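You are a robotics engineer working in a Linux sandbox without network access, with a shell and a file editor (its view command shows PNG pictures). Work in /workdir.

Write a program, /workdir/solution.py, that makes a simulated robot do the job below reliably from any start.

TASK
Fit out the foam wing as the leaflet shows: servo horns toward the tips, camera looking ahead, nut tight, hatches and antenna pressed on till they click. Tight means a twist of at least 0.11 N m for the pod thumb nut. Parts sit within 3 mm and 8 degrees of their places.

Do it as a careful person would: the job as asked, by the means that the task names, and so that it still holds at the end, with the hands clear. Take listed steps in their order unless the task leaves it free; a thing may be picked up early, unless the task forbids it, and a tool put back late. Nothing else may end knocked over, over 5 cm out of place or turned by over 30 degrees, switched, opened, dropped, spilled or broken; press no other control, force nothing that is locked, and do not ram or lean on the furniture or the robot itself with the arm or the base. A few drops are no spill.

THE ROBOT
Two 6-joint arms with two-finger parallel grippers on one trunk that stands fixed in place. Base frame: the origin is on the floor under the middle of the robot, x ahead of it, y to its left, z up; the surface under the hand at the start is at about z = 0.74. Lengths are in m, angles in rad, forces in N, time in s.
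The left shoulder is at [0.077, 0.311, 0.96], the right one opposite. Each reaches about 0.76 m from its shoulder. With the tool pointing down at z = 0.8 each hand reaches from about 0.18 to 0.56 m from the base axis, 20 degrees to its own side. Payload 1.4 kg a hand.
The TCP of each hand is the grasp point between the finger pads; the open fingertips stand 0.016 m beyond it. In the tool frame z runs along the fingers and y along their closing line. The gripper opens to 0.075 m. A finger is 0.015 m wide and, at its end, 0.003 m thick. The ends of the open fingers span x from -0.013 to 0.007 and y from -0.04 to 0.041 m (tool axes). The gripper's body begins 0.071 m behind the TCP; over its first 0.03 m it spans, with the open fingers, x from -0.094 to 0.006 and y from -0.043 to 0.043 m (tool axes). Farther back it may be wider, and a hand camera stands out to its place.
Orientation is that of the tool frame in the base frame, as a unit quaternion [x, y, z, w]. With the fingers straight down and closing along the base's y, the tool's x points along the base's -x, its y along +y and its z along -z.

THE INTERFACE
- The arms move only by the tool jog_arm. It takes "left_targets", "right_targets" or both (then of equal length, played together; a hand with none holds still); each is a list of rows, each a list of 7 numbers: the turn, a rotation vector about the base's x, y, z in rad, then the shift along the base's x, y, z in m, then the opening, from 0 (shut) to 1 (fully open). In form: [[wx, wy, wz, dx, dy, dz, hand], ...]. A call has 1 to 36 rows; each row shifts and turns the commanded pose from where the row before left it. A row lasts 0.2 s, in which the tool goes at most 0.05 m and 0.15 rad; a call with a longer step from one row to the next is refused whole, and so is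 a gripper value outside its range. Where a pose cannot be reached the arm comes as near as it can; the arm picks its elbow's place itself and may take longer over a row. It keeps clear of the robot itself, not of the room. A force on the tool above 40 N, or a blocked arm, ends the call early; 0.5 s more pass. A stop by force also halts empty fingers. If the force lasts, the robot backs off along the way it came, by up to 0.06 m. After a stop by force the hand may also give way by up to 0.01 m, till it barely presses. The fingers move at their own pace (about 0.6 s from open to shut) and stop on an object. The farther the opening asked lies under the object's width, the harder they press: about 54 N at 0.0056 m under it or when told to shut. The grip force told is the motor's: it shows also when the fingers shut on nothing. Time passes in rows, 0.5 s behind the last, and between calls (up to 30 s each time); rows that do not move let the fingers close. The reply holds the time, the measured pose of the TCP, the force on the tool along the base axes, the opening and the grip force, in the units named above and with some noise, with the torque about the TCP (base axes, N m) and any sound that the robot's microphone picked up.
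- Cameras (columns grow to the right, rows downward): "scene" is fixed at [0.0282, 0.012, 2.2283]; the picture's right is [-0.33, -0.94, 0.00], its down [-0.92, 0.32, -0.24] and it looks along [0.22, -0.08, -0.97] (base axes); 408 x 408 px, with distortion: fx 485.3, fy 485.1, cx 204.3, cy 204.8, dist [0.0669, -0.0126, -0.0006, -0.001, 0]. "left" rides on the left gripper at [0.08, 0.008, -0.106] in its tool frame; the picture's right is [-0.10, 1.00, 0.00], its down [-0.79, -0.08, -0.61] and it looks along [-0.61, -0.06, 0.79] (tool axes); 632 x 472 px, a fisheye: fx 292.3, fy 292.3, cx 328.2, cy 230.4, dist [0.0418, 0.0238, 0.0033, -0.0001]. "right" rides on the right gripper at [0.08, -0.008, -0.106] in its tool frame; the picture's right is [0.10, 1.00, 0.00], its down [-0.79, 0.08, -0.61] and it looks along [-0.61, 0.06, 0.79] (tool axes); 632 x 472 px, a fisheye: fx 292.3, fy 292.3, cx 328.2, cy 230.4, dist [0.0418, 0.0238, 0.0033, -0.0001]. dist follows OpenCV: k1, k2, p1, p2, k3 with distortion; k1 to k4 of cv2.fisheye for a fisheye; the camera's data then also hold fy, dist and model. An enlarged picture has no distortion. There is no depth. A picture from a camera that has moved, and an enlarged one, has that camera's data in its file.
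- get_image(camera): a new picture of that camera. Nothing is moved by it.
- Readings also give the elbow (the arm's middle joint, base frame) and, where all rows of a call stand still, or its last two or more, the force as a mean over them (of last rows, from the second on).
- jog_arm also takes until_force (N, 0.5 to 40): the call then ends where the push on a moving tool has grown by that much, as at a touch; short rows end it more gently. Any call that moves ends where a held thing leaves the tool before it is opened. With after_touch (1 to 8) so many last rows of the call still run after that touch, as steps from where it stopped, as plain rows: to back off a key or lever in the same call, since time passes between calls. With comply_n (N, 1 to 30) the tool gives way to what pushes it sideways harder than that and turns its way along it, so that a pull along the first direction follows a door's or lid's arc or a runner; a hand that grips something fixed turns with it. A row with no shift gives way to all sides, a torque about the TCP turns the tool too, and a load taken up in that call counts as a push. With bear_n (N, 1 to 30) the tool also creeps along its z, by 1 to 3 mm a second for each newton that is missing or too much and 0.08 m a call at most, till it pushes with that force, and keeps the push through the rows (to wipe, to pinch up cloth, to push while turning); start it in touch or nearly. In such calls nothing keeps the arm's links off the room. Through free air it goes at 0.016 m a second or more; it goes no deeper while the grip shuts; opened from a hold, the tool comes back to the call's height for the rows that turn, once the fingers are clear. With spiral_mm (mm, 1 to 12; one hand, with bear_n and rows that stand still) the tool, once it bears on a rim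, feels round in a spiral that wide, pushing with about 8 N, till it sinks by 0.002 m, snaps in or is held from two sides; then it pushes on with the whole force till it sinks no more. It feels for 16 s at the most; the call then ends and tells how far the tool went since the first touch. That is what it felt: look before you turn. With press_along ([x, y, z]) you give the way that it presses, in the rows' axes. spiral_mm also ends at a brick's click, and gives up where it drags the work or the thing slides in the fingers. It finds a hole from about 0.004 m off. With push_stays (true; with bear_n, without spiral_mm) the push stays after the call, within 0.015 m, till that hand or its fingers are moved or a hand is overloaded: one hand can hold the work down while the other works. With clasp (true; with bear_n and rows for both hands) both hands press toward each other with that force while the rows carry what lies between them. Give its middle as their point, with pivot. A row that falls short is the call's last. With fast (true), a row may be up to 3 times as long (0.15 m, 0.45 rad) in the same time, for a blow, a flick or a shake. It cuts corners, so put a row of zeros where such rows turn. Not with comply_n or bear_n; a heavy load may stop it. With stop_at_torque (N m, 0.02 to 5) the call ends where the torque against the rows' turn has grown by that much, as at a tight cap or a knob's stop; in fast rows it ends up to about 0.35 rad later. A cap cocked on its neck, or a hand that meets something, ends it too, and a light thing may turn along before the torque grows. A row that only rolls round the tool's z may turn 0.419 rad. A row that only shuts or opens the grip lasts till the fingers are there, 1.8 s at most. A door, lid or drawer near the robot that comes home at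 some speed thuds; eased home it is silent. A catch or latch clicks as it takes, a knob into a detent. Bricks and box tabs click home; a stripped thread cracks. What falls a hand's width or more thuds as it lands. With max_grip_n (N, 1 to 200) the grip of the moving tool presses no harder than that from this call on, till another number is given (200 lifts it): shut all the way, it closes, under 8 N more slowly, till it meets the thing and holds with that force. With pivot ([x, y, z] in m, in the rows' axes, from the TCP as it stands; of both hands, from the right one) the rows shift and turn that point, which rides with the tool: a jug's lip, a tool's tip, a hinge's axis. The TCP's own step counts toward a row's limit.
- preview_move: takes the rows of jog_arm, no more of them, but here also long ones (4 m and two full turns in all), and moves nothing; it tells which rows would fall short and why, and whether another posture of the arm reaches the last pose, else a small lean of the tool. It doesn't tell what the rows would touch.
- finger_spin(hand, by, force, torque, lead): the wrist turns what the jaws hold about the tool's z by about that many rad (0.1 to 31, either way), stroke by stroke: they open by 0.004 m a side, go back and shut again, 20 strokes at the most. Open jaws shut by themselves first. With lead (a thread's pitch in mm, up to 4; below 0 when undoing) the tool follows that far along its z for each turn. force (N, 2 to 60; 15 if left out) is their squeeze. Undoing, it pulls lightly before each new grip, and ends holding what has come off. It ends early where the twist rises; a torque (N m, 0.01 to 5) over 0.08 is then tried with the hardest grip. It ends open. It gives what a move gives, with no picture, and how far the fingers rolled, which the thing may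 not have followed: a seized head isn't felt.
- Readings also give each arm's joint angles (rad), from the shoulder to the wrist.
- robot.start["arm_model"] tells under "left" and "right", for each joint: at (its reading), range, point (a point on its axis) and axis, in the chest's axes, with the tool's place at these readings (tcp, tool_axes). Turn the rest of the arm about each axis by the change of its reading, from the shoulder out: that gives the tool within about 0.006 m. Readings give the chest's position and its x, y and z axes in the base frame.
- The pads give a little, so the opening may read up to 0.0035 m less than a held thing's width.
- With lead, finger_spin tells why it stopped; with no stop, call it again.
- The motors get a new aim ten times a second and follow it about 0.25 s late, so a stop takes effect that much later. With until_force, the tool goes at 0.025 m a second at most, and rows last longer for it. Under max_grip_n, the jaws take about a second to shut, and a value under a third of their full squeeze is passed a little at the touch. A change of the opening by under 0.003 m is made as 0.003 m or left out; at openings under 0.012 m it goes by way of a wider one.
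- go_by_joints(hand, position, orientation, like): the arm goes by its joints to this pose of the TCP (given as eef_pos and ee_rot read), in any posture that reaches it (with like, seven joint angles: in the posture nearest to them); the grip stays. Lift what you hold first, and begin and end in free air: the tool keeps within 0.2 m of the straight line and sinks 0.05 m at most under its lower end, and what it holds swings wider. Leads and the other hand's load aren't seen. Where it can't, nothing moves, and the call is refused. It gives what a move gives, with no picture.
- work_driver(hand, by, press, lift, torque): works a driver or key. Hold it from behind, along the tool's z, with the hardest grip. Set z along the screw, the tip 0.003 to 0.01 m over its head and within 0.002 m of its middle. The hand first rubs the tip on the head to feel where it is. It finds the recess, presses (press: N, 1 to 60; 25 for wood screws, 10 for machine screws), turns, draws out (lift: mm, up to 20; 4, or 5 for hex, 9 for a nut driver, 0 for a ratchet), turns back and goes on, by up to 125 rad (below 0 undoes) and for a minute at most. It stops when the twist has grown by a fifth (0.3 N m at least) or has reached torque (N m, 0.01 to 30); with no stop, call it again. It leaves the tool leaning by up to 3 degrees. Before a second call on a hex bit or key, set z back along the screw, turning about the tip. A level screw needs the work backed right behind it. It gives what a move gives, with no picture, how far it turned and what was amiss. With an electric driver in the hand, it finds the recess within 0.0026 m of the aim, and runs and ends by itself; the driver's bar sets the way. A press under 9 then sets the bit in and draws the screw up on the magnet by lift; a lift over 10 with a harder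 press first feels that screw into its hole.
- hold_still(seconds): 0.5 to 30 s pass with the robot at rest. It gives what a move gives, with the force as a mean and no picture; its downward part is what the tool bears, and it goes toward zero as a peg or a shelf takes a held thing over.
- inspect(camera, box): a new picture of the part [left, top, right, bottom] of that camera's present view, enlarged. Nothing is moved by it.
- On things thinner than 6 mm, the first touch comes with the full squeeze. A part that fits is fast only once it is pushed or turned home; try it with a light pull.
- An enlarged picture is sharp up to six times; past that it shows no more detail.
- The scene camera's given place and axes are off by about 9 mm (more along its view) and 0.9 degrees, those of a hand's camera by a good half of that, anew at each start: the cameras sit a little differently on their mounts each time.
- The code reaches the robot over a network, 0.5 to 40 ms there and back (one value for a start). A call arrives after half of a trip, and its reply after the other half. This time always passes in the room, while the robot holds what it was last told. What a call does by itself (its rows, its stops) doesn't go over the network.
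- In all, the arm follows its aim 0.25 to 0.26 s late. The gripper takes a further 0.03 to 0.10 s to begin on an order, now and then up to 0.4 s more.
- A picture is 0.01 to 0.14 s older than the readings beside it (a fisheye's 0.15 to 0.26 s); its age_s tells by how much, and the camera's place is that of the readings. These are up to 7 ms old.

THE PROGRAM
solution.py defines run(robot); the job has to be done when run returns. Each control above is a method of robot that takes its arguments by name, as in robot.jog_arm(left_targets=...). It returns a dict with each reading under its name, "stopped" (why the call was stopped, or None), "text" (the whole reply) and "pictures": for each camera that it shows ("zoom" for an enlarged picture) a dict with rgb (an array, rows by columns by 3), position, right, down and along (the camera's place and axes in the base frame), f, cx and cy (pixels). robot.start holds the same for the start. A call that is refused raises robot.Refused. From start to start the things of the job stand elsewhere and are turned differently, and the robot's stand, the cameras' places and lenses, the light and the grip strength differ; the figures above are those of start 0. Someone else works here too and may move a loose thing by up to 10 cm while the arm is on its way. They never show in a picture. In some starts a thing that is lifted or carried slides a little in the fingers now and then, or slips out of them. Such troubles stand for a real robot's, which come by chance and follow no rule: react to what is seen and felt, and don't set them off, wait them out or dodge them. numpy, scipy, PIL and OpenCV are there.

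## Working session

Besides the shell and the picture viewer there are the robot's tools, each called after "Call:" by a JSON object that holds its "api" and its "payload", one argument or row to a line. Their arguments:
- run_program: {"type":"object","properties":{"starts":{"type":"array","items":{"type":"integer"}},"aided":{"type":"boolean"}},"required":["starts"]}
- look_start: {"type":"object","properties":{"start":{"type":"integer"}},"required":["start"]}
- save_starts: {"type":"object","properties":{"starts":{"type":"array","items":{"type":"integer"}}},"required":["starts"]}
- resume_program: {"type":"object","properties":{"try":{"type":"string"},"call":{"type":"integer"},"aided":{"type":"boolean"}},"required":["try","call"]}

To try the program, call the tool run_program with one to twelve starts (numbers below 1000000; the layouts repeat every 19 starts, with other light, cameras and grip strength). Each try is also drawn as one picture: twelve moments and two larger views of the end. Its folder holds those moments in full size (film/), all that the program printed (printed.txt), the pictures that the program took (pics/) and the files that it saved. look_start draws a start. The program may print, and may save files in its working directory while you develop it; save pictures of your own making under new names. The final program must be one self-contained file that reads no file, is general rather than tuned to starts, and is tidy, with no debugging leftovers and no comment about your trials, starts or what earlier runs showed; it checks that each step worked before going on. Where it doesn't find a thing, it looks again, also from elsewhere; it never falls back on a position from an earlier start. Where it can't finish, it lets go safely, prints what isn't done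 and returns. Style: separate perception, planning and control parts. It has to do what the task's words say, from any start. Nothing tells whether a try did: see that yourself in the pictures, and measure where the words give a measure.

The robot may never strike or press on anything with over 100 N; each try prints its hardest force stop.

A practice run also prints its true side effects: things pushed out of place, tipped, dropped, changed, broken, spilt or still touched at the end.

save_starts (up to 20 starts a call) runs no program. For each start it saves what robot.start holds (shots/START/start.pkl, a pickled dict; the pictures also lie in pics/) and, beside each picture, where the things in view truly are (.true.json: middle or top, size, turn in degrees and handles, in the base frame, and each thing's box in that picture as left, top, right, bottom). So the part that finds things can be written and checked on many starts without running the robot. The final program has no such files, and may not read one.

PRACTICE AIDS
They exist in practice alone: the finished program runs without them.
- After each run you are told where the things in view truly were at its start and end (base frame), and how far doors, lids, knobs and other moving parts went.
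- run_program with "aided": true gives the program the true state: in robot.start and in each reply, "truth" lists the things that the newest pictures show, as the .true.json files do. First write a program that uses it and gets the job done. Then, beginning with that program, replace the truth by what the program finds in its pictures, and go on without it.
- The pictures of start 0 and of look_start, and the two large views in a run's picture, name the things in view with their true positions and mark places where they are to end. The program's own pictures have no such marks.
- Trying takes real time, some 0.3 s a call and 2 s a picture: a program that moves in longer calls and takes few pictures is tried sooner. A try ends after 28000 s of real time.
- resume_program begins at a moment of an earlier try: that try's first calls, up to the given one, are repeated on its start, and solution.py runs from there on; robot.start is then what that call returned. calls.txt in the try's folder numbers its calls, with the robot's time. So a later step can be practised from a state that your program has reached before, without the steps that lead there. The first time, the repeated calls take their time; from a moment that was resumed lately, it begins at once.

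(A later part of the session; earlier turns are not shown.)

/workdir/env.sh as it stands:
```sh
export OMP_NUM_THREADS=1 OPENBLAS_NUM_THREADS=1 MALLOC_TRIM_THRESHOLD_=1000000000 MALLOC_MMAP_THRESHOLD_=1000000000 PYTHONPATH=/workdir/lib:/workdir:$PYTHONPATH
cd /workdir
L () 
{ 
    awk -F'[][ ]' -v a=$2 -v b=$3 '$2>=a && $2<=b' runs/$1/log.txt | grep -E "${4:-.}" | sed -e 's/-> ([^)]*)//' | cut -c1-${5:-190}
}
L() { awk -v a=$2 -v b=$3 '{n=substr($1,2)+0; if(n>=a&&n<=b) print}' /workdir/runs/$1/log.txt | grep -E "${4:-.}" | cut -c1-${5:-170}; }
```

```bash
cd /workdir; cat src/k_job.py
```

```text
# ======================================================================================
# Control: the job
# ======================================================================================


SNAP_FORCES = (27, 31, 34)      # N
TIGHT = 0.15                    # N m
PITCH, SEATED = 0.7, 0.8        # the nut's thread, and the height under which it may be down
UPRIGHT = 10 * DEG


def sits_well(part):
    return standing_out(part, part.kind.shape.corners).max() < 2.3 and np.linalg.norm(misfit(part.kind, part.seat, part.frame)[:2]) < 2


def focus_on(kind, frame, border=12):
    return apply(frame, kind.shape.middle), kind.shape.extent + border


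class Job:
    def __init__(self, rig):
        self.rig, self.arms, self.scene, self.planner = rig, rig.arms, rig.scene, rig.planner
        self.done = []      # the seats that are finished

    # ---- finding things

    def survey(self):
        """Calibrates both hands and finds the wing, the leaflet, the trays and the parts."""
        self.arms["right"].park()
        for arm in self.arms.values():
            arm.other.park()
            self.calibrate(arm)
            self.survey_tray(arm)

    def calibrate(self, arm):
        scene, calibration, hand = self.scene, self.rig.calibration, arm.hand
        for y, swing in ((60, 10), (20, 10), (160, -10), (160, 35)):
            arm.travel(shift(290, SIDE[hand] * y, 960) @ turn(Z, -SIDE[hand] * swing * DEG) @ DOWNWARD)
            shots = arm.shoot((apply(arm.tool, (-10, 0, 0)), 55))
            calibration.mounts[hand], support = fit_mount([Picture(shot) for shot in shots], scene.nominal_mounts[hand], round(arm.width))
            view = scene.observe(hand, shots, arm.width, [])
            if support > 0.5 and (scene.wing_seen or scene.find_anew(view, "wing")):
                scene.balance[hand] = foam_balance(view, scene.wing)
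                if scene.leaflet is None:
                    scene.leaflet, _ = search_leaflet(view, scene.wing)
                return
        raise Trouble(f"the {hand} camera does not find the wing")

    def survey_tray(self, arm):
        scene, name, used = self.scene, TRAYS[arm.hand].name, []
        centre = apply(scene.wing, (0, SIDE[arm.hand] * 340, 0))
        for _ in range(3):
            view = arm.look_at(centre, 310, [(centre + 75 * way * X, 110) for way in (-1, 1)], used)
            if view is None:
                raise Trouble(f"there is no place to look at the {name} from")
            used.append(unit(centre - view.camera[:3, 3]))
            if name in self.rig.calibration.known or scene.find_anew(view, name, SIDE[arm.hand]):
                centre = self.rig.calibration.place(name)[:3, 3]
                parts = [part for part in scene.parts if part.kind.tray == arm.hand]
                scene.search(view, parts, centre)
                if all(part.score > LIKELY for part in parts):
                    return
        if name not in self.rig.calibration.known:
            raise Trouble(f"the {name} is not to be found")

    def look_around(self, point, distance, radius, used):
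        """A new view of a point, by the hand that has it best in reach."""
        arm = min(self.arms.values(), key=lambda arm: np.linalg.norm(point - self.rig.calibration.kinematics[arm.hand].base))
        arm.other.park()
        view = arm.look_at(point, distance, [(point, radius)], used)
        if view is None:
            raise Trouble("there is no place to look from")
        used.append(unit(point - view.camera[:3, 3]))
        return view

    def find(self, part):
        """Looks for a part: near where it was last, then over its tray, then over the whole table."""
        if part.missed > 1:
            raise Trouble(f"the {part.name} is gone")
        scene, tray = self.scene, self.rig.calibration.place(TRAYS[part.kind.tray].name)[:3, 3]
        places = [(np.r_[part.lost_at[:2], TABLE], 230)] * 2 if part.lost_at is not None else []
        places += [(tray, 290)] * 2 + [(apply(scene.wing, (x, y, 0)), 300) for x in (-40, 130) for y in (130, -130, 380, -380)]
        used = []
        for number, (point, distance) in enumerate(places):
            used = used if number and np.allclose(point, places[number - 1][0]) else []
            scene.search(self.look_around(point, distance, 0.45 * distance, used), [part], point)
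            if part.score > (SURE if number < 2 else LIKELY):
                return
        if not part.lies:
            part.missed += 1
            raise Trouble(f"the {part.name} is not to be found")

    def find_lettering(self, part):
        """Looks at a part from other sides until it is known which way up it lies."""
        used = [-Z]
        for _ in range(4):
            if not part.oriented:
                point, radius = focus_on(part.kind, self.scene.where(part))
                self.scene.locate(self.look_around(point, 170, radius, used), part)
        part.oriented = True

    def find_wing(self):
        used = []
        for _ in range(3):
            view = self.look_around(self.scene.wing[:3, 3], 340, 150, used)
            if self.scene.wing_seen or self.scene.find_anew(view, "wing"):
                return
        raise Trouble("the wing is not to be found")

    # ---- taking a part

    def choose(self, seat):
        """The part for a seat and its next carry."""
        parts = [part for part in self.scene.parts if part.name == seat.kind and part.seat not in self.done]
        for part in parts:
            if not any(other.lies for other in parts):
                self.find(part)
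        plans = []
        for part in sorted((part for part in parts if part.lies), key=lambda part: part.seat is None):
            if all(carry.cost > 2 for carry, _ in plans):
                plans.append((self.planner.plan(part, seat), part))
        carry, part = min(plans, key=lambda pair: pair[0].cost)
        return part, carry

    def nudge(self, part):
        """Draws a part that cannot be taken where it lies to a better place, under the shut fingertips."""
        scene, before = self.scene, self.scene.where(part)
        plan = None if part.seat else self.planner.nudge(part)
        if plan is None:
            scene.lose(part, before[:3, 3])
            raise Trouble(f"there is no way to take the {part.name}")
        arm, (tool, way) = self.arms[plan[0]], plan[1:]
        arm.other.park()
        arm.opening = 0
        arm.travel(shift(0, 0, 35) @ tool)
        if scene.locate(arm.look(focus_on(part.kind, before, 20)), part) and gap(scene.where(part), before)[0] < 12:
            self.touch_down(arm, scene.where(part) @ inv(before) @ tool)
            arm.move(shift(0, 0, -9) @ arm.tool, stride=5)
            arm.move(shift(*way - 8 * Z) @ arm.tool, stride=8)
            arm.rise(50)
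        arm.set_opening(FULL_OPENING)
        scene.lose(part, before[:3, 3] + way)

    def approach(self, part, hold):
        """Looks at a part from close by.  Gives the hold as it is to be, or None if it needs a new plan."""
        arm, scene = self.arms[hold.hand], self.scene
        arm.other.park()
        arm.opening = hold.opening + 6 * (part.name == "fin" and part.seat is not None)
        arm.travel(shift(*35 * way_out(hold.tool)) @ hold.tool @ shift(0, 0, -20))
        view = arm.look(focus_on(part.kind, hold.frame, 20))
        if not (scene.check_seat(view, part) if part.seat else scene.locate(view, part)):
            scene.lose(part, hold.frame[:3, 3])
            scene.search(view, [part], part.lost_at)
            return None
        if part.seat and part.name == "fin" and sits_well(part):
            part.frame = shift(0, 0, misfit(part.kind, part.seat, part.frame)[2]) @ part.seat.frame      # a grip rights it
        scene.review(view, part)
        if not part.oriented:
            self.find_lettering(part)
            return None
        return self.planner.still_fits(part, hold)

    def reach_around(self, arm, tool, name):
        """Lowers the open fingers around a thing."""
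        for height, stride in ((16, 20), (6, 6), (0, 4)):
            arm.move(shift(*height * way_out(tool)) @ tool, stride=stride)
        arm.settle(tool, 1.2, 3)
        if gap(arm.tool, tool)[0] > 4:
            raise Trouble(f"the fingers did not get around the {name}")

    def take(self, part, hold):
        arm = self.arms[hold.hand]
        self.reach_around(arm, hold.tool, part.name)
        arm.set_opening(0)
        if not -4 < arm.width - hold.width < 2:
            part.score = 0.0
            raise Trouble(f"the fingers did not close on the {part.name}")
        planned = inv(hold.symmetry @ hold.grasp)
        part.taken_from = None if part.seat else hold.frame
        part.bearer = hold.hand
        part.frame = part.gripped = slipped(planned, slip_between(planned, inv(arm.tool) @ hold.frame))
        seat, part.seat, part.score, arm.grip_width = part.seat, None, 0.75, hold.width
        part.clicked = part.in_doubt = False
        if seat:
            self.draw_out(arm, part, seat, hold)
        arm.rise(45)

    def draw_out(self, arm, part, seat, hold):
        """Lifts a part out of its seat, or leaves it there if the wing comes along."""
        tool, calibration = arm.tool, self.rig.calibration
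        before = calibration.state.copy(), calibration.covariance.copy()
        arm.rise(seat.rim + 14)
        self.look_at_load(arm, part)
        if not self.scene.wing_seen or self.misfit(arm, part, seat)[2] < seat.rim:
            calibration.state, calibration.covariance = before
            calibration.loosen("wing", 6, 3)
            arm.move(shift(0, 0, 2) @ tool, stride=5)
            self.let_go(arm, part, hold)
            part.bearer, part.frame, part.seat = "wing", seat.frame @ nearest_symmetry(part.kind, seat.frame, part.frame), seat
            raise Trouble(f"the {part.name} sticks in the wing")

    # ---- leaving a part

    def look_at_load(self, arm, part):
        return arm.look(focus_on(part.kind, arm.tool @ part.frame))

    def let_go(self, arm, part, hold):
        self.scene.lay(part, hold.frame @ hold.symmetry)
        arm.set_opening(hold.opening)
        arm.rise(45, way_out(arm.tool))

    def set_down(self, part, frame=None):
        """Sets a held part down on the table, in the given pose if it can be."""
        arm = self.arms[part.bearer]
        hold = None if frame is None else self.planner.leaving(part, arm.grip_width, frame, self.planner.obstacles())[1]
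        for _ in range(3):
            hold = hold or self.planner.put_aside(part, arm.grip_width)
            if hold is None:
                raise Trouble(f"there is no way to set the {part.name} down")
            arm.travel(shift(0, 0, 30) @ hold.tool)
            self.look_at_load(arm, part)
            if part.in_doubt:
                self.watch_from_side(arm, part)
            if hold := self.planner.leaving(part, arm.grip_width, hold.frame, self.planner.obstacles())[1]:
                arm.move(shift(0, 0, 10) @ hold.tool, stride=10)
                arm.move(shift(0, 0, 2) @ hold.tool, stride=4)
                arm.move(shift(0, 0, max(-1.5, (arm.tool - hold.tool)[2, 3] - 4.5)) @ hold.tool, stride=2)
                self.let_go(arm, part, replace(hold, opening=self.planner.widest(part, hold)))
                return
        raise Trouble(f"the {part.name} keeps slipping")

    def hold_for(self, part, seat):
        arm = self.arms[part.bearer]
        _, hold = self.planner.leaving(part, arm.grip_width, self.scene.wing @ seat.frame, self.planner.obstacles(), seat)
        if hold is None:
            raise Trouble(f"the {part.name} cannot be put in as it is held")
        return hold

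    def misfit(self, arm, part, seat):
        return misfit(part.kind, seat, inv(self.scene.wing) @ arm.tool @ part.frame)

    def steer(self, arm, part, seat, aim, lean=(0, 0, 0), rows=2):
        """Moves a held part toward a point (x, y, z) off its seat, leaning by a rotation vector."""
        at, wing = self.misfit(arm, part, seat), pose(rotation=self.scene.wing[:3, :3])
        righting = (lean - at[3:]) * (np.abs(lean - at[3:]) * part.kind.shape.extent > 0.25) * (1, 1, part.kind.turns < 8)
        foot = apply(self.scene.wing @ shift(*at[:3]) @ seat.frame, (0, 0, 0))
        goal = shift(*foot) @ wing @ from_step(np.r_[aim - at[:3], righting]) @ inv(wing) @ shift(*-foot) @ arm.tool
        arm.move(goal, stride=max(gap(goal, arm.tool)[0] / (rows - 0.1), 0.1))
        return self.misfit(arm, part, seat)

    def line_up(self, arm, part, seat, corner):
        """Brings a held part to the mouth of its seat."""
        for number, (aim, lean) in enumerate(way_in(seat, corner)):
            at = self.steer(arm, part, seat, aim, lean, 4 if number in (0, 3) else 3)
            if number == 0 or number == 1 and seat.fit not in ("pocket", "slot"):
                self.look_at_load(arm, part)
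        return at

    def lower_in(self, arm, part, seat, at, corner, short):
        """Lowers a held part from the mouth of its seat as far as the fingers can follow; tells whether it is caught."""
        depth = max(short - 3, 0)
        aside = at[:2] + 0.5 * corner if seat.fit in ("pocket", "slot") else np.zeros(2)
        at = self.steer(arm, part, seat, np.r_[aside, max(seat.rim - 3, depth - 1)], rows=4)
        at = self.steer(arm, part, seat, np.r_[at[:2], depth - 1], rows=3)
        if at[2] > depth + 1 and seat.fit in ("pocket", "slot"):
            at = self.steer(arm, part, seat, np.r_[at[:2] - corner, depth - 1])
        return at[2] < max(seat.caught - 1.5, short - 0.5)

    def snap_on(self, arm, part, seat, feeling):
        """Presses a held part home, if need be after feeling for its clips; tells whether it went on."""
        self.steer(arm, part, seat, np.r_[0, 0, seat.rim - 2], rows=3)
        part.clicked = feeling and arm.feel_in(SNAP_FORCES[0]) or arm.press_down(SNAP_FORCES[0])
        self.rig.calibration.loosen("wing", 2, 0.6)
        if part.clicked:
            return True
        self.look_at_load(arm, part)
        at = self.misfit(arm, part, seat)
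        return at[2] < seat.caught - 1.5 and np.linalg.norm(at[:2]) < 2

    def screw_on(self, arm, part, seat):
        """Sets the nut on the stud and gives it a first turn; tells whether it has stayed on."""
        self.steer(arm, part, seat, np.r_[0, 0, seat.caught - 1], rows=3)
        arm.move(*arm.rolls(1)[:36], bear_n=3)
        self.rig.calibration.loosen("wing", 4, 3)
        self.look_at_load(arm, part)
        at = self.misfit(arm, part, seat)
        return np.linalg.norm(at[:2]) < 2 and abs(at[2] - seat.caught) < 2.2

    def hover(self, arm, part, seat):
        """Brings a held part over its seat and measures where it is."""
        hold = self.hold_for(part, seat)
        goal = shift(0, 0, seat.rim + 22 - hold.short) @ hold.tool
        arm.travel(arm.rolls(-1, goal)[:18][-1] if seat.fit == "thread" else goal)
        view = self.look_at_load(arm, part)
        return self.scene.wing_seen or self.scene.find_anew(view, "wing")

    def insert(self, part, seat):
        """Brings a held part into its seat until it is caught there, and lets it go."""
        arm = self.arms[part.bearer]
        for attempt, corner in enumerate(np.array([(1, 1), (-1, -1), (1, 1), (1, -1), (-1, 1)])):
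            seen = self.hover(arm, part, seat)
            if not seen:
                self.find_wing()
                self.hover(arm, part, seat)
            if not seen or part.in_doubt or attempt > (0 if part.kind.thin else 1):
                self.watch_from_side(arm, part)
            hold = self.hold_for(part, seat)
            at = self.line_up(arm, part, seat, corner)
            if seat.fit == "thread":
                caught = self.screw_on(arm, part, seat)
            elif seat.fit == "click" and arm.tool[2, 2] < -math.cos(UPRIGHT):
                caught = self.snap_on(arm, part, seat, attempt > 1)
            else:
                caught = self.lower_in(arm, part, seat, at, corner, hold.short)
            self.rig.calibration.loosen("wing", 1.8, 0.5)
            if caught:
                self.let_go(arm, part, hold)
                part.bearer, part.frame, part.seat, part.askew = "wing", seat.frame @ hold.symmetry, seat, False
                return
            arm.rise(20)
        raise Trouble(f"the {part.name} does not go in")

    def watch_from_side(self, arm, part):
        """Has the other hand's camera measure how a part is held."""
        tool, used = arm.tool, []
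        point, radius = focus_on(part.kind, tool @ part.frame)
        across = tool[:3, 1] * np.sign(tool[:3, 1] @ (point - self.rig.calibration.kinematics[arm.other.hand].base))
        for _ in range(2):
            view = arm.other.look_at(point, 280, [(point, radius)], used, unit(across - 0.6 * Z))
            if view is None or self.scene.wing_seen and self.scene.watch_load(view, part, arm.tool):
                break
            used.append(unit(point - view.camera[:3, 3]))
        arm.other.park()

    # ---- making sure of a part in its seat

    def examine(self, part, afresh=False):
        """Measures how a part lies in its seat, from where a hand is or else from other places."""
        scene, used = self.scene, []
        point, radius = focus_on(part.kind, scene.where(part))
        arm = min(self.arms.values(), key=lambda arm: np.linalg.norm(arm.tool[:3, 3] - point))
        if np.linalg.norm(arm.tool[:3, 3] - point) < 130:
            used.append(unit(point - apply(arm.tool, self.rig.calibration.mounts[arm.hand][:3, 3])))
            if not afresh:
                view = arm.look((point, radius))
                if scene.wing_seen and scene.check_seat(view, part):
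                    return
        for _ in range(2):
            view = self.look_around(point, 200, radius, used)
            if (scene.wing_seen or scene.find_anew(view, "wing")) and scene.check_seat(view, part):
                return
        scene.lose(part, point)
        raise Trouble(f"the {part.name} is not in its place")

    def press(self, part, force):
        """Presses with shut fingers on a part in its seat, where it stands out the most."""
        knob = part.kind.knobs[standing_out(part, part.kind.knobs).argmax()]
        hand, tool = self.planner.touch(apply(self.scene.where(part), knob))
        if hand is None:
            raise Trouble(f"there is no way to press on the {part.name}")
        arm = self.arms[hand]
        arm.other.park()
        arm.opening = 0
        arm.travel(shift(0, 0, 25) @ tool)
        before = self.scene.wing
        arm.look(focus_on(part.kind, self.scene.where(part)))
        self.touch_down(arm, self.scene.wing @ inv(before) @ tool)
        part.clicked |= arm.press_down(force)
        self.rig.calibration.loosen("wing", 1.5, 0.4)
        arm.rise(45)
        arm.set_opening(45)

    def touch_down(self, arm, tool):
        for height in (8, 3, -1):
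            arm.move(shift(0, 0, height) @ tool, stride=5)

    def secure(self, part, seat):
        """Checks a part that has been let go, and presses it if need be; tells whether it is home."""
        for attempt in range(3):
            self.examine(part)
            if not sits_well(part) and not part.clicked:
                self.examine(part, afresh=True)
            if part.clicked or sits_well(part) and seat.fit != "click":
                return True
            if attempt == 2 or np.linalg.norm(misfit(part.kind, seat, part.frame)[:2]) > 2.5:
                break
            self.press(part, SNAP_FORCES[attempt + 1] if seat.fit == "click" else 5)
        part.askew = not sits_well(part)
        return not part.askew

    # ---- the nut

    def steady_wing(self, arm, stroke):
        """Brings a hand's fingers around a fin's socket, clear of the other hand's stroke."""
        kinematics = self.rig.calibration.kinematics[arm.other.hand]
        middle = stroke[len(stroke) // 4:len(stroke) - len(stroke) // 4:4]
        tool = self.planner.steadying(arm.hand, sum((arm_obstacles(kinematics, other, NUT_OPENING) for other in middle), []))
        if tool is None:
            raise Trouble("there is no way to hold the wing")
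        arm.opening, before = SOCKET_OPENING, self.scene.wing
        arm.travel(shift(0, 0, 35) @ tool)
        arm.look()
        self.reach_around(arm, self.scene.wing @ inv(before) @ tool, "wing")

    def nut_height(self, arm, part):
        self.rig.calibration.loosen("wing", 2, 1)
        view = arm.look(focus_on(part.kind, self.scene.where(part), 16))
        if not (self.scene.wing_seen and self.scene.check_seat(view, part)):
            raise Trouble("the nut does not show on the stud")
        return misfit(part.kind, part.seat, part.frame)[2]

    def tighten(self, part, seat):
        """Runs the nut down the stud until it is tight, while the other hand holds the wing.  The nut's
        height is measured between bouts of strokes, with the foam let go."""
        self.examine(part)
        height = misfit(part.kind, seat, part.frame)[2]
        hand = max(HANDS, key=lambda hand: min(len(self.planner.stroke(hand, height)), 32) - (hand == "left"))
        arm = self.arms[hand]
        arm.other.park()
        arm.opening = NUT_OPENING
        stroke = self.planner.stroke(hand, height)
        arm.travel(shift(0, 0, 20) @ stroke[len(stroke) // 2])
        self.steady_wing(arm.other, stroke)
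        arm.move(*shift(0, 0, 10) @ self.planner.stroke(hand, height, arm.other.as_obstacles())[:len(stroke) // 2][::-1])
        heights, tight = [self.nut_height(arm, part)], False
        while len(heights) < 10 and not (tight and heights[-1] < SEATED):
            arm.other.set_opening(0)
            if arm.other.width < 6:
                raise Trouble("the fingers did not close on the wing")
            stalled = len(heights) > 1 and heights[-2] - heights[-1] < 0.2 and heights[-1] > SEATED
            tight = self.run_down(arm, part, heights[-1], stalled)
            arm.other.set_opening(SOCKET_OPENING)
            heights.append(self.nut_height(arm, part))
        arm.rise(45)
        arm.other.rise(45)
        return tight and heights[-1] < SEATED

    def run_down(self, arm, part, height, stalled):
        """A bout of strokes on the nut; tells whether two in a row were stopped by its twist."""
        stops, near = 0, height < SEATED + 0.2
        for number in range(7):
            stroke = self.planner.stroke(arm.hand, height, arm.other.as_obstacles())
            arm.move(stroke[0], stride=4)
            arm.set_opening(0)
            if abs(arm.width - part.kind.shape.high[0] * 2) > 3.5:
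                raise Trouble("the fingers did not close on the nut")
            stroke = arm.rolls(1)[:8 if stops else len(stroke)]
            if near:
                stopped = arm.move(*stroke, swing=0.05, stop_at_torque=TIGHT)
            else:
                stopped = arm.move(*stroke, stop_at_torque=2 * TIGHT, **{"bear_n": 3} if stalled else {"swing": 0.25, "fast": True})
            stops = stops + 1 if "torque" in (stopped or "") else 0
            height -= PITCH * len(stroke) * ROLL_STEP / (2 * np.pi)
            arm.set_opening(NUT_OPENING)
            arm.move(*shift(0, 0, 8) @ arm.rolls(-1), swing=0.35, stride=8, fast=True)
            if stops == 2 or stalled and number or not near and (stops or height < SEATED + 0.2):
                break
        return near and stops == 2

    # ---- bringing things within reach

    def slide(self, name, goal):
        """Slides the wing or a tray to a pose, if a hand can."""
        if goal is None or not (hold := self.planner.sliding(name, goal)):
            return
        arm, calibration = self.arms[hold.hand], self.rig.calibration
        arm.other.park()
        arm.opening = FULL_OPENING if name == "wing" else hold.opening + 4
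        arm.travel(shift(0, 0, 45) @ hold.tool)
        self.look_over(arm, name)
        self.reach_around(arm, calibration.place(name) @ hold.grasp, name)
        opening = arm.opening
        arm.set_opening(0)
        held = inv(arm.tool) @ calibration.place(name)
        arm.move(goal @ inv(held), stride=10, swing=0.04)
        calibration.put(name, arm.tool @ held)
        arm.set_opening(opening)
        arm.rise(45)
        self.look_over(arm, name)

    def look_over(self, arm, name):
        view = arm.look()
        if name == "wing" and not (self.scene.wing_seen or self.scene.find_anew(view, "wing")):
            self.find_wing()
            raise Trouble("the wing is not where it was thought to be")

    def arrange(self):
        for tray in TRAYS.values():
            self.slide(tray.name, self.planner.tray_goal(tray.name))

    # ---- the order of work

    @contextlib.contextmanager
    def trying(self, hold):
        """Has the planner shun a hold if it leads to trouble."""
        try:
            yield
        except Slip:
            raise
        except Trouble:
            self.planner.shunned.append(hold)
            raise

    def carry(self, seat):
        """Takes the part for a seat one carry further."""
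        part, carry = self.choose(seat)
        if not carry.take:
            return self.nudge(part)
        with self.trying(carry.take):
            if not (hold := self.approach(part, carry.take)):
                return None
            self.take(part, hold)
        with self.trying(carry.leave):
            return self.insert(part, carry.seat) if carry.seat else self.set_down(part, carry.leave.frame)

    def advance(self, seat):
        """Takes the work on a seat one step further; tells whether the seat is finished."""
        part = self.scene.occupant(seat)
        if part is None or part.askew:
            self.slide("wing", self.planner.wing_goal())
            self.carry(seat)
            part = self.scene.occupant(seat)
        if part is None or part.askew:
            return False
        return bool(self.tighten(part, seat) if seat.fit == "thread" else self.secure(part, seat))

    def recover(self):
        """Frees both hands and lifts them clear."""
        for arm in self.arms.values():
            part = self.scene.load(arm.hand)
            if not part and arm.opening < arm.width - 1.5:
                arm.set_opening(arm.width + 8)
            if self.planner.hemmed_in(arm.hand, arm.tool, arm.width):
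                arm.rise(50)
            if part:
                self.set_down(part)

    def withdraw(self):
        for arm in self.arms.values():
            arm.park()

    def persist(self, step, tries):
        """Takes a step again and again until it is through; it gives False while there is more to do."""
        for _ in range(tries):
            try:
                self.recover()
                if step() is not False:
                    return True
            except Trouble as trouble:
                self.note(str(trouble))
        return False

    def fit(self, seat):
        if self.persist(lambda: self.advance(seat), 10):
            self.done.append(seat)
        self.planner.shunned.clear()
        return seat in self.done

    def note(self, text):
        print(text)


def run(robot):
    job = Job(Rig(robot))
    if job.persist(job.survey, 3):
        job.persist(job.arrange, 1)
        for seat in SEATS:
            if not job.fit(seat):
                break
    job.persist(job.withdraw, 3)
    undone = [seat.name for seat in SEATS if seat not in job.done]
    print("Not fitted: " + ", ".join(undone) if undone else "The wing is fitted out.")
```

```bash
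cd /workdir; cat src/j_arm.py; cat show2.py
```

```text
# ======================================================================================
# Control: the arms and their cameras
# ======================================================================================


class Trouble(Exception):
    """A step did not work as planned."""


class Slip(Trouble):
    """A part has left the fingers."""


class Rig:
    """The robot, with what is known of it and of the scene."""

    def __init__(self, robot):
        self.robot, self.reply, self.clicks = robot, robot.start, 0
        chest = np.array(robot.start["chest position"])
        kinematics = {hand: Kinematics(robot.start["arm_model"][hand], chest) for hand in HANDS}
        mounts = {hand: inv(tool_pose(robot.start, hand)) @ camera_pose(robot.start["pictures"][hand]) for hand in HANDS}
        self.calibration = Calibration(kinematics, dict(mounts), ["wing"] + [tray.name for tray in TRAYS.values()])
        self.scene = Scene(self.calibration, mounts)
        self.planner = Planner(self.scene)
        self.arms = {hand: Arm(self, hand, Picture(robot.start["pictures"][hand])) for hand in HANDS}

    def call(self, control, **arguments):
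        try:
            reply = getattr(self.robot, control)(**arguments)
        except self.robot.Refused as refusal:
            raise Trouble(f"{control} was refused: {refusal}") from refusal
        if "left_eef_pos" in reply:
            self.reply = reply
        self.clicks += any("heard" in line and ("click" in line or "snap" in line) for line in reply["text"].splitlines())
        return reply


class Arm:
    """One arm.  Poses are true ones; the calibration turns them into what the motors read."""
    ROW_SHIFT, ROW_TURN, MOST_ROWS = 45.0, 0.14, 36

    def __init__(self, rig, hand, lens):
        self.rig, self.hand, self.lens = rig, hand, lens
        self.opening = FULL_OPENING     # as last asked for
        self.grip_width = 0.0           # of what the fingers hold

    @property
    def other(self):
        return next(arm for arm in self.rig.arms.values() if arm is not self)

    @property
    def read(self):
        return tool_pose(self.rig.reply, self.hand)

    @property
    def tool(self):
        return self.rig.calibration.tool(self.hand, self.read)

    @property
    def width(self):
        return 1000 * self.rig.reply[f"{self.hand}_gripper_width"]

    @property
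    def force(self):
        return np.array(self.rig.reply[f"{self.hand}_contact_force"])

    def as_obstacles(self):
        part = self.rig.scene.load(self.hand)
        load = [(part.kind.shape, self.tool @ part.frame)] if part else []
        return arm_obstacles(self.rig.calibration.kinematics[self.hand], self.tool, self.width) + load

    def jog(self, steps, **options):
        """Sends steps (shift, rotation vector) as rows; tells why they were stopped, if they were."""
        rows = [[*map(float, step[3:]), *(float(value) / 1000 for value in step[:3]), self.opening / FULL_OPENING] for step in steps]
        for first in range(0, len(rows), self.MOST_ROWS):
            reply = self.rig.call("jog_arm", **{f"{self.hand}_targets": rows[first:first + self.MOST_ROWS]}, **options)
            self.mind_load()
            if reply["stopped"]:
                return reply["stopped"]
        return None

    def mind_load(self):
        part = self.rig.scene.load(self.hand)
        if part and self.width < max(0.4 * self.grip_width, self.grip_width - 12):
            self.rig.scene.lose(part, self.tool[:3, 3])
            raise Slip(f"the {part.name} slipped out of the fingers")

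    def steps_through(self, tools, stride, swing):
        """Even steps from where the arm is through a list of poses."""
        reads = np.array([self.read, *self.rig.calibration.reading(self.hand, np.array(tools))])
        turns = Rotation.from_matrix(reads[:, :3, :3])
        effort = np.maximum(np.linalg.norm(np.diff(reads[:, :3, 3], axis=0), axis=1) / stride,
                            (turns[1:] * turns[:-1].inv()).magnitude() / swing)
        along = np.r_[0, np.cumsum(effort + 1e-6)]
        marks = np.linspace(0, along[-1], math.ceil(along[-1]) + 1)
        places, turns = np.c_[[np.interp(marks, along, column) for column in reads[:, :3, 3].T]].T, Slerp(along, turns)(marks)
        return np.c_[np.diff(places, axis=0), (turns[1:] * turns[:-1].inv()).as_rotvec()]

    def move(self, *tools, stride=ROW_SHIFT, swing=ROW_TURN, **options):
        return self.jog(self.steps_through(tools, stride, swing), **options)

    def settle(self, tool, tolerance, tries=3):
        """Corrects the arm's place until the fingertips are within a tolerance of where they should be."""
        for _ in range(tries):
            distance, angle = gap(self.tool @ shift(0, 0, TIP), tool @ shift(0, 0, TIP))
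            if distance < tolerance and angle < 0.02 * tolerance:
                break
            self.move(tool)

    def route(self, goal):
        return self.rig.planner.route(self.hand, self.tool, goal, max(self.width, self.opening), self.other.as_obstacles())

    def travel(self, goal):
        """Goes to a pose by a route that is clear of everything."""
        if max(gap(self.tool, goal) * np.array([1, 100])) < 4:
            return
        route = self.route(goal)
        if route is None:
            raise Trouble(f"there is no free way for the {self.hand} arm")
        stopped = self.move(*route)
        if stopped or max(gap(self.tool, goal) * np.array([1, 100])) > 25:
            raise Trouble(f"the {self.hand} arm did not arrive: {stopped or 'it fell short'}")

    def park(self):
        if gap(self.tool, goal := self.rig.planner.parking(self.hand))[0] > 20:
            self.travel(goal)

    def set_opening(self, opening, **options):
        self.opening = float(np.clip(opening, 0, FULL_OPENING))
        self.jog([np.zeros(6)], **options)

    def press_down(self, force):
        """Presses straight down until the force is reached; tells whether something clicked."""
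        clicks = self.rig.clicks
        self.jog([np.r_[0, 0, -5, 0, 0, 0]] * math.ceil(force * 0.6 + 2), until_force=force)
        self.rig.calibration.shake(self.hand)
        return self.rig.clicks > clicks

    def feel_in(self, force):
        """Feels a held part onto its post and presses it; tells whether something clicked."""
        clicks = self.rig.clicks
        self.jog([np.zeros(6)] * 8, bear_n=force, spiral_mm=3)
        self.press_down(2)
        return self.rig.clicks > clicks

    def rolls(self, way, tool=None):
        return self.rig.planner.rolls(self.hand, self.tool if tool is None else tool, way, self.width, self.other.as_obstacles())

    def shoot(self, *focuses):
        """A picture, and an enlarged one of each (point, radius)."""
        time.sleep(0.35)        # pictures are older than the readings
        shots = [self.rig.call("get_image", camera=self.hand)["pictures"][self.hand]]
        back = inv(self.rig.calibration.camera(self.hand, self.read))
        for point, radius in focuses:
            local = apply(back, point)
            if self.lens.holds(local):
                half = int(np.clip(radius / self.lens.pixel_size(local), 53, 200))
                centre = np.clip(self.lens.project(local), half, self.lens.size - half).astype(int)
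                box = [*(centre - half).tolist(), *(centre + half).tolist()]
                shots.insert(0, self.rig.call("inspect", camera=self.hand, box=box)["pictures"]["zoom"])
        return shots

    def look(self, *focuses):
        return self.rig.scene.observe(self.hand, self.shoot(*focuses), self.width, self.other.as_obstacles())

    def look_at(self, point, distance, focuses, used=(), along=-Z):
        """Goes to where the camera sees a point well and looks; gives None if there is no such place."""
        others = self.other.as_obstacles()
        choices = [self.rig.planner.viewpoint(self.hand, point, distance * farther, others, used, along) + (farther,)
                   for farther in (1, 1.25, 1.6, 2)]
        for _, tool, _ in sorted(choices, key=lambda choice: choice[0] + 2.5 * choice[2]):
            if tool is not None and self.route(tool) is not None:
                self.travel(tool)
                return self.look(*focuses)
        return None

    def rise(self, height, way=Z):
        goal = shift(*height * way) @ self.tool
        for _ in range(3):
            self.move(goal, stride=15)
            if (goal - self.tool)[:3, 3] @ way < 12:
                break
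import sys,glob,cv2,numpy as np
size=int(sys.argv[1]); ims=[]
for a in sys.argv[2:]:
    r,a=a.split(':'); run=f"/workdir/runs/{r.replace('_','_start')}"
    for a in a.split(','):
        n=a.rstrip('zf'); f=sorted(glob.glob(f'{run}/an/{int(n):04d}*.jpg'))[0]; im=cv2.imread(f); k=im.shape[1]//632
        tiles=[im[:,632*i:632*i+632] for i in range(k)]
        for t in (tiles[:1] if a[-1]=='z' else tiles[-1:] if a[-1]=='f' else tiles):
            t=cv2.resize(t,(size,size),interpolation=cv2.INTER_AREA); cv2.putText(t,r+':'+n,(3,14),0,0.5,(255,0,255)); ims.append(t)
c=min(len(ims),1900//size); ims+=[ims[0]*0]*(-len(ims)%c)
cv2.imwrite('/workdir/v/a.png',np.vstack([np.hstack(ims[i:i+c]) for i in range(0,len(ims),c)]))
```

```bash
cd /workdir; source env.sh; L 030_start6 26 62 "." 200
```

```text
[26 47s] L 2r (-0.4 0.7 -6.3) -> (373.5 -26.3 768.5) F (-0.1 -0.5 0.3) w75.0    
[27 50s] L 1r (0.0 0.0 0.0) -> (374.5 -26.4 768.7) F (1.9 -1.6 1.5) w41.6    
[28 53s] L 14r (-132.7 2.8 -0.6) -> (241.8 -23.2 769.1) F (0.5 -0.3 0.9) w35.2    
[29 54s] L 1r (0.0 0.0 0.0) -> (239.6 -24.5 769.6) F (0.1 0.3 -0.5) w75.0    
[30 55s] L 3r (0.1 -0.1 44.8) -> (238.4 -20.9 810.3) F (0.3 0.4 -0.9) w75.0    
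[31 55s] look L wing (-1.8 -1.0 -0.7 | 0.1 -0.0 0.2)
[31 55s] plan 1.1s motor pod motor pod 0.8 left tilt 30 head -1 open 31 short 0.0 > left tilt 30 head -0 open 26 short 0.0 tip (32.6 0.0 7.4) w 21.8
[32 60s] L 15r (308.5 344.7 1.6) -> (560.5 330.1 818.5) F (0.6 0.2 1.1) w30.4    
[34 60s] look L NO WING (0.5 0.1 4.8 | -0.3 -0.0 -0.1)
[34 60s] locate 9.9s pod True 0.78 (-0.3 -0.3 0.6 | 0.0 -0.0 0.1) up 1.00 oriented True
[35 67s] L 3r (7.6 1.0 -42.1) -> (568.2 330.7 781.9) F (-0.7 1.4 0.0) w30.4    
[36 68s] L 2r (0.5 0.2 -10.9) -> (569.8 331.0 773.5) F (0.5 0.2 0.7) w30.4    
[37 69s] L 3r (-1.1 -0.1 -8.5) -> (567.5 330.7 765.0) F (1.1 -0.3 0.1) w30.4    
[38 70s] L 1r (0.0 0.0 0.0) -> (568.4 330.6 765.2) F (0.4 -0.1 1.4) w21.0    
[39 71s] L 3r (0.1 0.0 44.8) -> (565.5 330.4 803.1) F (0.2 -0.3 -0.9) w21.0    
[40 74s] L 12r (-87.4 -344.6 18.4) -> (468.5 -23.9 825.4) F (-0.1 0.0 0.2) w21.0  rel (0.2 -0.6 37.0 | 0.0 0.0 -0.0)  
[42 74s] look L wing (-2.2 -2.2 -4.5 | 0.3 0.3 -0.4) load 0.75 (-0.3 -0.1 -0.1 | -0.3 -0.0 -0.3) rel (-2.0 -2.7 32.8 | 0.4 0.3 -0.1) TRUE (127.0 -1.2 75.0) yaw 0 tilt 1 z [59, 91]
[43 77s] L 4r (1.7 2.9 -13.8) -> (468.2 -21.4 805.7) F (0.6 -0.9 -0.6) w21.0  rel (-1.0 0.7 17.6 | 0.1 0.2 0.0)  
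[45 77s] look L wing (-0.4 -0.2 -0.0 | 0.0 0.0 -0.0) load 0.74 (-0.0 -0.0 0.1 | -0.2 -0.2 -0.1) rel (-1.2 0.5 17.5 | 0.2 -0.0 0.2) TRUE (128.1 1.8 59.0) yaw 0 tilt 0 z [44, 75]
[46 79s] L 3r (1.2 -0.4 -3.5) -> (468.9 -21.7 805.3) F (-0.5 -0.3 -0.4) w21.0  rel (-0.1 0.2 16.9 | 0.1 -0.4 0.1)  
[48 79s] look L wing (-0.1 -0.3 -0.1 | 0.0 0.0 -0.0) load 0.75 (-0.0 0.0 0.0 | 0.0 -0.0 -0.0) rel (-0.2 -0.1 16.8 | 0.0 -0.4 0.1) TRUE (129.0 0.8 59.0) yaw 0 tilt 0 z [44, 74]
[49 81s] L 3r (0.3 0.0 -5.4) -> (469.4 -22.5 799.7) F (-1.2 1.0 0.1) w21.0  rel (0.2 -0.6 11.5 | 0.1 -0.2 0.1)  
[50 82s] L 4r (-0.3 0.6 -4.4) -> (469.1 -22.2 794.4) F (-0.3 1.0 -0.4) w21.0  rel (-0.1 -0.2 6.2 | 0.3 -0.0 0.0)  
[51 84s] L 3r (-0.0 0.1 -7.2) -> (469.8 -22.3 787.8) F (0.3 -0.3 3.8) w21.0  rel (0.6 -0.3 -0.4 | 0.4 -0.0 0.1)  
[52 85s] L 1r (0.0 0.0 0.0) -> (469.3 -21.9 786.0) F (-1.0 0.9 -0.4) w28.8    
[53 86s] L 3r (0.1 0.0 44.8) -> (469.7 -19.9 825.8) F (0.4 -0.5 -1.0) w28.8    
[55 86s] look L wing (1.6 -2.8 -0.1 | -0.0 0.0 -0.6)
[55 86s] SEAT motor pod False out 0.0 0.75 (0.0 0.0 0.0 | 0.0 0.0 0.0) TRUE (131.1 -0.5 81.0) yaw -1 tilt 0 z [65, 96]
[56 91s] L 15r (-213.6 501.9 138.5) -> (268.5 504.0 963.8) F (0.8 0.7 0.2) w28.8    
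[57 97s] R 20r (182.5 497.2 -100.3) -> (453.9 -16.2 864.3) F (2.6 1.9 -0.5) w75.0    
[59 97s] look R wing (-2.0 -5.2 -3.2 | -1.0 0.3 0.1)
[59 97s] SEAT motor pod False out 0.0 0.75 (0.0 0.0 0.0 | 0.0 0.0 0.0) TRUE (-61.8 523.5 223.0) yaw 46 tilt 29 z [193, 253]
[60 105s] R 22r (17.4 -12.4 -1.0) -> (476.5 -26.8 859.3) F (-0.7 -0.2 0.4) w75.0    
[62 105s] look R wing (0.5 2.6 0.9 | 0.2 -0.2 0.0)
[62 105s] SEAT motor pod False out 0.0 0.75 (0.0 0.0 0.0 | 0.0 0.0 0.0) TRUE (-61.8 522.5 223.0) yaw 46 tilt 29 z [193, 253]
[62 105s] NOTE the pod is not in its place
```

```bash
cd /workdir; source env.sh; python3 show2.py 470 030_6:34z,48z,55z,55f; sed -n 1,200p runs/030_start6/calls.txt | sed -n 48,56p | cut -c1-400
```

```text
48 79.4 s inspect
49 80.9 s jog_arm
50 82.3 s jog_arm
51 83.5 s jog_arm
52 84.6 s jog_arm
53 85.8 s jog_arm
54 86.2 s get_image
55 86.2 s inspect
56 91.2 s jog_arm
```

View /workdir/v/a.png

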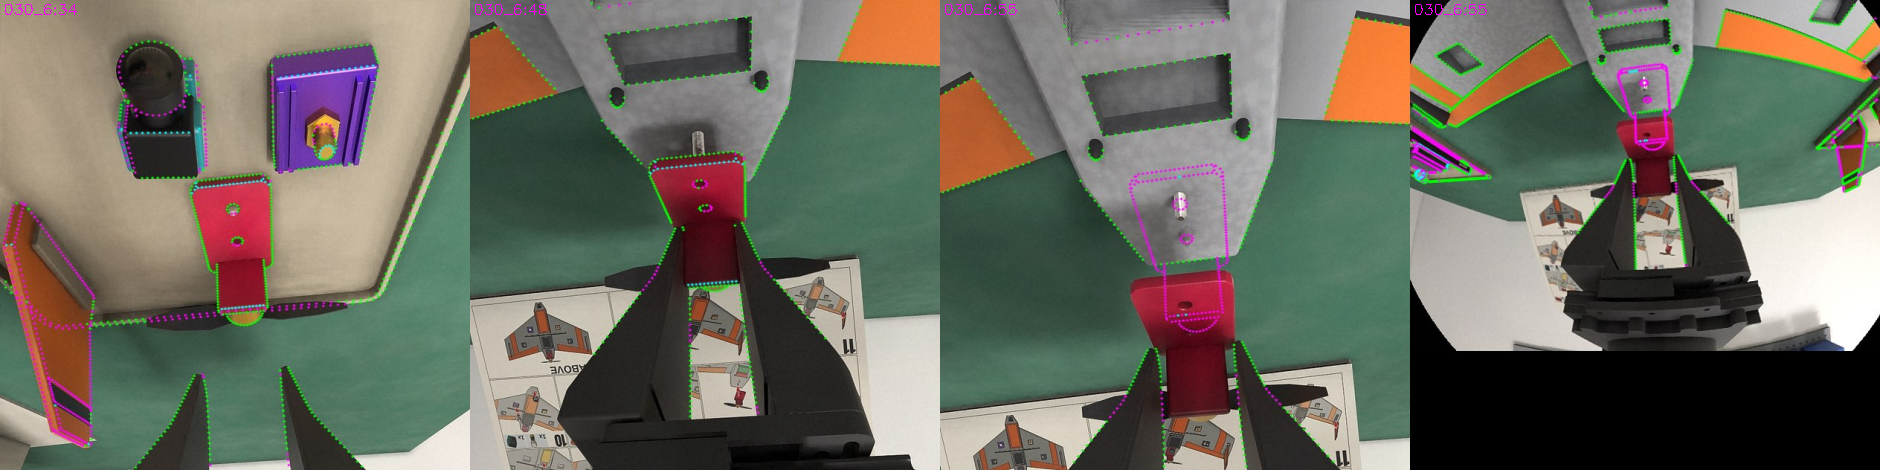

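```bash
cd /workdir; source env.sh; ls runs/030_start6/ runs/030_start6/film; ls runs/030_start6/pics | sed -n 20,36p; grep -n "pod" src/c_catalogue.py | head -20; grep -h "plan .*motor pod" runs/0[12]*/log.txt | cut -c1-170 | head -20
```

```text
runs/030_start6/:
an
calls.txt
cp
film
film.png
log.txt
obs
pics
printed.txt
solution.py

runs/030_start6/film:
00_0s.png
01_34s.png
02_53s.png
03_81s.png
04_105s.png
05_129s.png
06_168s.png
07_205s.png
08_259s.png
09_321s.png
10_381s.png
11_478s.png
014_zoom.png
017_right.json
017_right.png
018_zoom.json
018_zoom.png
019_zoom.json
019_zoom.png
022_right.json
022_right.png
023_zoom.json
023_zoom.png
024_zoom.json
024_zoom.png
028_left.json
028_left.png
038_left.json
038_left.png
139:def make_pod():
277:    "pod": Kind(make_pod(), "crimson", 1, [Grip(1, (29, -10.9, 4), (32.5, 10.9, 29))],
300:                  ("pod", shift(81.9, 20.1, TRAY_FLOOR))]),
342:    Seat("motor pod", "pod", shift(STUD_X, 0, DECK), 10, 3, "stud"),
[16 34s] plan 3.2s motor pod table 3.1 left tilt 15 head -3 open 31 short 0.0 > left tilt 15 head 45 open 26 short 0.0 tip (30.5 0.0 13.6) w 21.8
[36 74s] plan 0.0s motor pod motor pod 0.3 right tilt 15 head 45 open 31 short 0.0 > right tilt 15 head 1 open 26 short 0.0 tip (30.5 0.0 13.6) w 21.8
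[40 80s] plan 0.0s motor pod motor pod 0.3 right tilt 15 head 65 open 31 short 0.0 > right tilt 15 head 1 open 26 short 0.0 tip (30.5 0.0 13.6) w 21.8
[20 43s] plan 6.1s motor pod table 3.0 left tilt nan head -1 open 31 short 0.0 > left tilt 0 head 68 open 26 short 0.0 tip (29.8 0.0 13.8) w 21.8
[39 83s] plan 0.0s motor pod motor pod 0.3 right tilt 15 head 68 open 31 short 0.0 > right tilt 15 head 2 open 26 short 0.0 tip (30.5 0.0 13.6) w 21.8
[43 90s] plan 3.0s motor pod table 4.3 left tilt 30 head -87 open 31 short 0.0 > left tilt 30 head -113 open 26 short 0.0 tip (34.4 0.0 8.4) w 21.8
[62 134s] plan 0.0s motor pod motor pod 0.3 right tilt 15 head 68 open 31 short 0.0 > right tilt 15 head 2 open 26 short 0.0 tip (30.5 0.0 13.6) w 21.8
[16 25s] plan 4.9s motor pod table 3.1 left tilt 15 head -3 open 31 short 0.0 > left tilt 15 head -45 open 26 short 0.0 tip (30.5 0.0 13.6) w 21.8
[36 64s] plan 0.2s motor pod motor pod 0.3 right tilt 15 head -45 open 31 short 0.0 > right tilt 15 head 1 open 26 short 0.0 tip (30.5 0.0 13.6) w 21.8
[20 37s] plan 1.7s motor pod table 3.0 left tilt 0 head -1 open 31 short 0.0 > left tilt 0 head 68 open 26 short 0.0 tip (29.8 0.0 13.8) w 21.8
[40 71s] plan 0.0s motor pod motor pod 0.3 right tilt 15 head 68 open 31 short 0.0 > right tilt 15 head 2 open 26 short 0.0 tip (30.5 0.0 13.6) w 21.8
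[42 81s] plan 3.2s motor pod table 3.1 left tilt 15 head -3 open 31 short 0.0 > left tilt 15 head 45 open 26 short 0.0 tip (30.5 0.0 13.6) w 21.8
[59 114s] plan 0.1s motor pod motor pod 0.3 right tilt 15 head 45 open 31 short 0.0 > right tilt 15 head 1 open 26 short 0.0 tip (30.5 0.0 13.6) w 21.8
[53 91s] plan 0.7s motor pod motor pod 0.9 left tilt 30 head -1 open 31 short 0.0 > left tilt 30 head -3 open 26 short 0.0 tip (32.6 0.0 7.4) w 21.8
[58 112s] plan 0.7s motor pod motor pod 0.8 left tilt 30 head -1 open 31 short 0.0 > left tilt 30 head -0 open 26 short 0.0 tip (32.6 0.0 7.4) w 21.8
[70 136s] plan 0.1s motor pod motor pod 0.8 left tilt 30 head -1 open 31 short 0.0 > left tilt 30 head 0 open 26 short 0.0 tip (32.6 0.0 7.4) w 21.8
[16 32s] plan 9.2s motor pod table 3.1 left tilt 15 head -3 open 31 short 0.0 > left tilt 15 head 45 open 26 short 0.0 tip (30.5 0.0 13.6) w 21.8
[36 73s] plan 0.3s motor pod motor pod 0.3 right tilt 15 head 45 open 31 short 0.0 > right tilt 15 head 1 open 26 short 0.0 tip (30.5 0.0 13.6) w 21.8
[16 30s] plan 2.0s motor pod motor pod 0.8 left tilt 30 head -1 open 31 short 0.0 > left tilt 30 head -3 open 26 short 0.0 tip (32.6 0.0 7.4) w 21.8
[16 31s] plan 17.3s motor pod table 3.1 left tilt 15 head -3 open 31 short 0.0 > left tilt 15 head 45 open 26 short 0.0 tip (30.5 0.0 13.6) w 21.8
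```

```bash
cd /workdir; source env.sh; sed -n 139,156p src/c_catalogue.py; ls runs/030_start6/pics | grep -E "png" | sed -n 10,24p | tr '\n' ' '; python3 - <<'E'
import cv2,glob,numpy as np
fs=sorted(glob.glob('runs/030_start6/pics/*.png'))
sel=[f for f in fs if 60<=int(f.split('/')[-1][:3])<=80]
print(sel)
E
```

```text
def make_pod():
    """The origin lies in the hole for the stud."""
    shaft = shift(0, 0, 18.8) @ turn(Y, 90 * DEG)
    return Shape([Solid([octagon(-10.9, 35.8, 15, 2.6, z) for z in (0, 3.5)], "crimson"),
                  box(28.3, 33, -10.9, 10.9, 2.5, 29.8, "crimson", 1),
                  lathe([(9.4, 34), (9.4, 45.4)], "gold").moved(shaft),
                  box(47.5, 52, -50, 50, 15, 22.6, "black", outline=False)],
                 [Marking(circle(x, 0, 3.5, 2.45, 10)[::-1], "crimson") for x in (0, 17)])


def make_nut():
    return Shape([lathe([(8.85, 3), (8.85, 12)], "teal"), lathe([(6.5, 0), (6.5, 3)], "teal", sides=14, creases=False),
                  lathe([(2.2, 11), (2.2, 12.05)], "black", sides=8, outline=False)],
                 [Marking(circle(0, 0, 12, 2.25, 10), "hollow")], 1.2)


def make_fin():
    """The origin lies under the middle of the root."""
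014_zoom.png 017_right.png 018_zoom.png 019_zoom.png 022_right.png 023_zoom.png 024_zoom.png 028_left.png 038_left.png 041_left.png 042_zoom.png 051_left.png 052_zoom.png 054_left.png 055_zoom.png ['runs/030_start6/pics/065_left.png', 'runs/030_start6/pics/067_zoom.png', 'runs/030_start6/pics/072_right.png', 'runs/030_start6/pics/073_zoom.png', 'runs/030_start6/pics/076_right.png', 'runs/030_start6/pics/077_zoom.png']
```

```bash
cd /workdir; source env.sh; python3 - <<'E'
import cv2,numpy as np
ims=[cv2.resize(cv2.imread(f'runs/030_start6/pics/{n}.png'),(800,800),interpolation=cv2.INTER_CUBIC) for n in ('055_zoom','067_zoom')]
cv2.imwrite('v/a.png',np.hstack(ims))
E
grep -n "Grip\b" src/c_catalogue.py | head -3; sed -n 225,262p src/c_catalogue.py
```

```text
200:class Grip:
249:    return [Grip(axis, low + inset * (1 - way), high - inset * (1 - way)) for axis, way in enumerate(np.eye(3))
267:                 [Grip(0, (-2.5, -10, 0.8), (2.5, 10, 11.2)), Grip(2, (-1.7, -10, 0), (1.7, 10, 12))],
        hull = ConvexHull(shape.corners).equations
        volumes = [np.prod(np.ptp(solid.corners, axis=0) + 2 * solid.radius) for solid in shape.solids]
        self.centre = np.average([solid.corners.mean(0) for solid in shape.solids], 0, volumes)
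        heights = -(hull @ np.r_[self.centre, 1])
        self.rests = [-Z]       # the directions of the part that can point down
        for down in (X, -X, Y, -Y, Z):
            for _ in range(8):
                face = (heights / np.maximum(hull[:, :3] @ down, 1e-9)).argmin()
                down = hull[face, :3]
            if heights[face] < 3 * heights.min() and all(
                    symmetry[:3, :3] @ down @ rest < 0.9 for rest in self.rests for symmetry in self.symmetries):
                self.rests.append(down)

    def resting(self, down, angle, x, y, floor):
        """The pose with `down` pointing down, turned by an angle, and with its coloured spot above (x, y)."""
        axis = np.cross(down, -Z)
        frame = turn(Z, angle) @ turn(unit(axis) if axis @ axis > 1e-9 else Y, math.acos(np.clip(-down[2], -1, 1)))
        spot = apply(frame, self.spot)
        return shift(x - spot[0], y - spot[1], floor - apply(frame, self.shape.corners)[:, 2].min()) @ frame


def box_grips(length, width, height, inset):
    """The pairs of faces of a block, with edges rounded by `inset`, that fit between the fingers."""
    low, high = np.array([-length / 2, -width / 2, 0]), np.array([length / 2, width / 2, height])
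    return [Grip(axis, low + inset * (1 - way), high - inset * (1 - way)) for axis, way in enumerate(np.eye(3))
            if (high - low)[axis] < FULL_OPENING - 9]


def plain_kind(length, width, height, colour, radius, lettering):
    return Kind(Shape([block(length, width, 0, height, colour, radius)]), colour, 2,
                box_grips(length, width, height, radius), lettering)


WING = make_wing()
WING_BODY = make_wing_body()
TRAY = make_tray()
TRAY_LABEL = Shape([box(-143, -131, -50, 50, 0, TRAY_FLOOR, "white")], spacing=50)
LEAFLET = make_leaflet()
```

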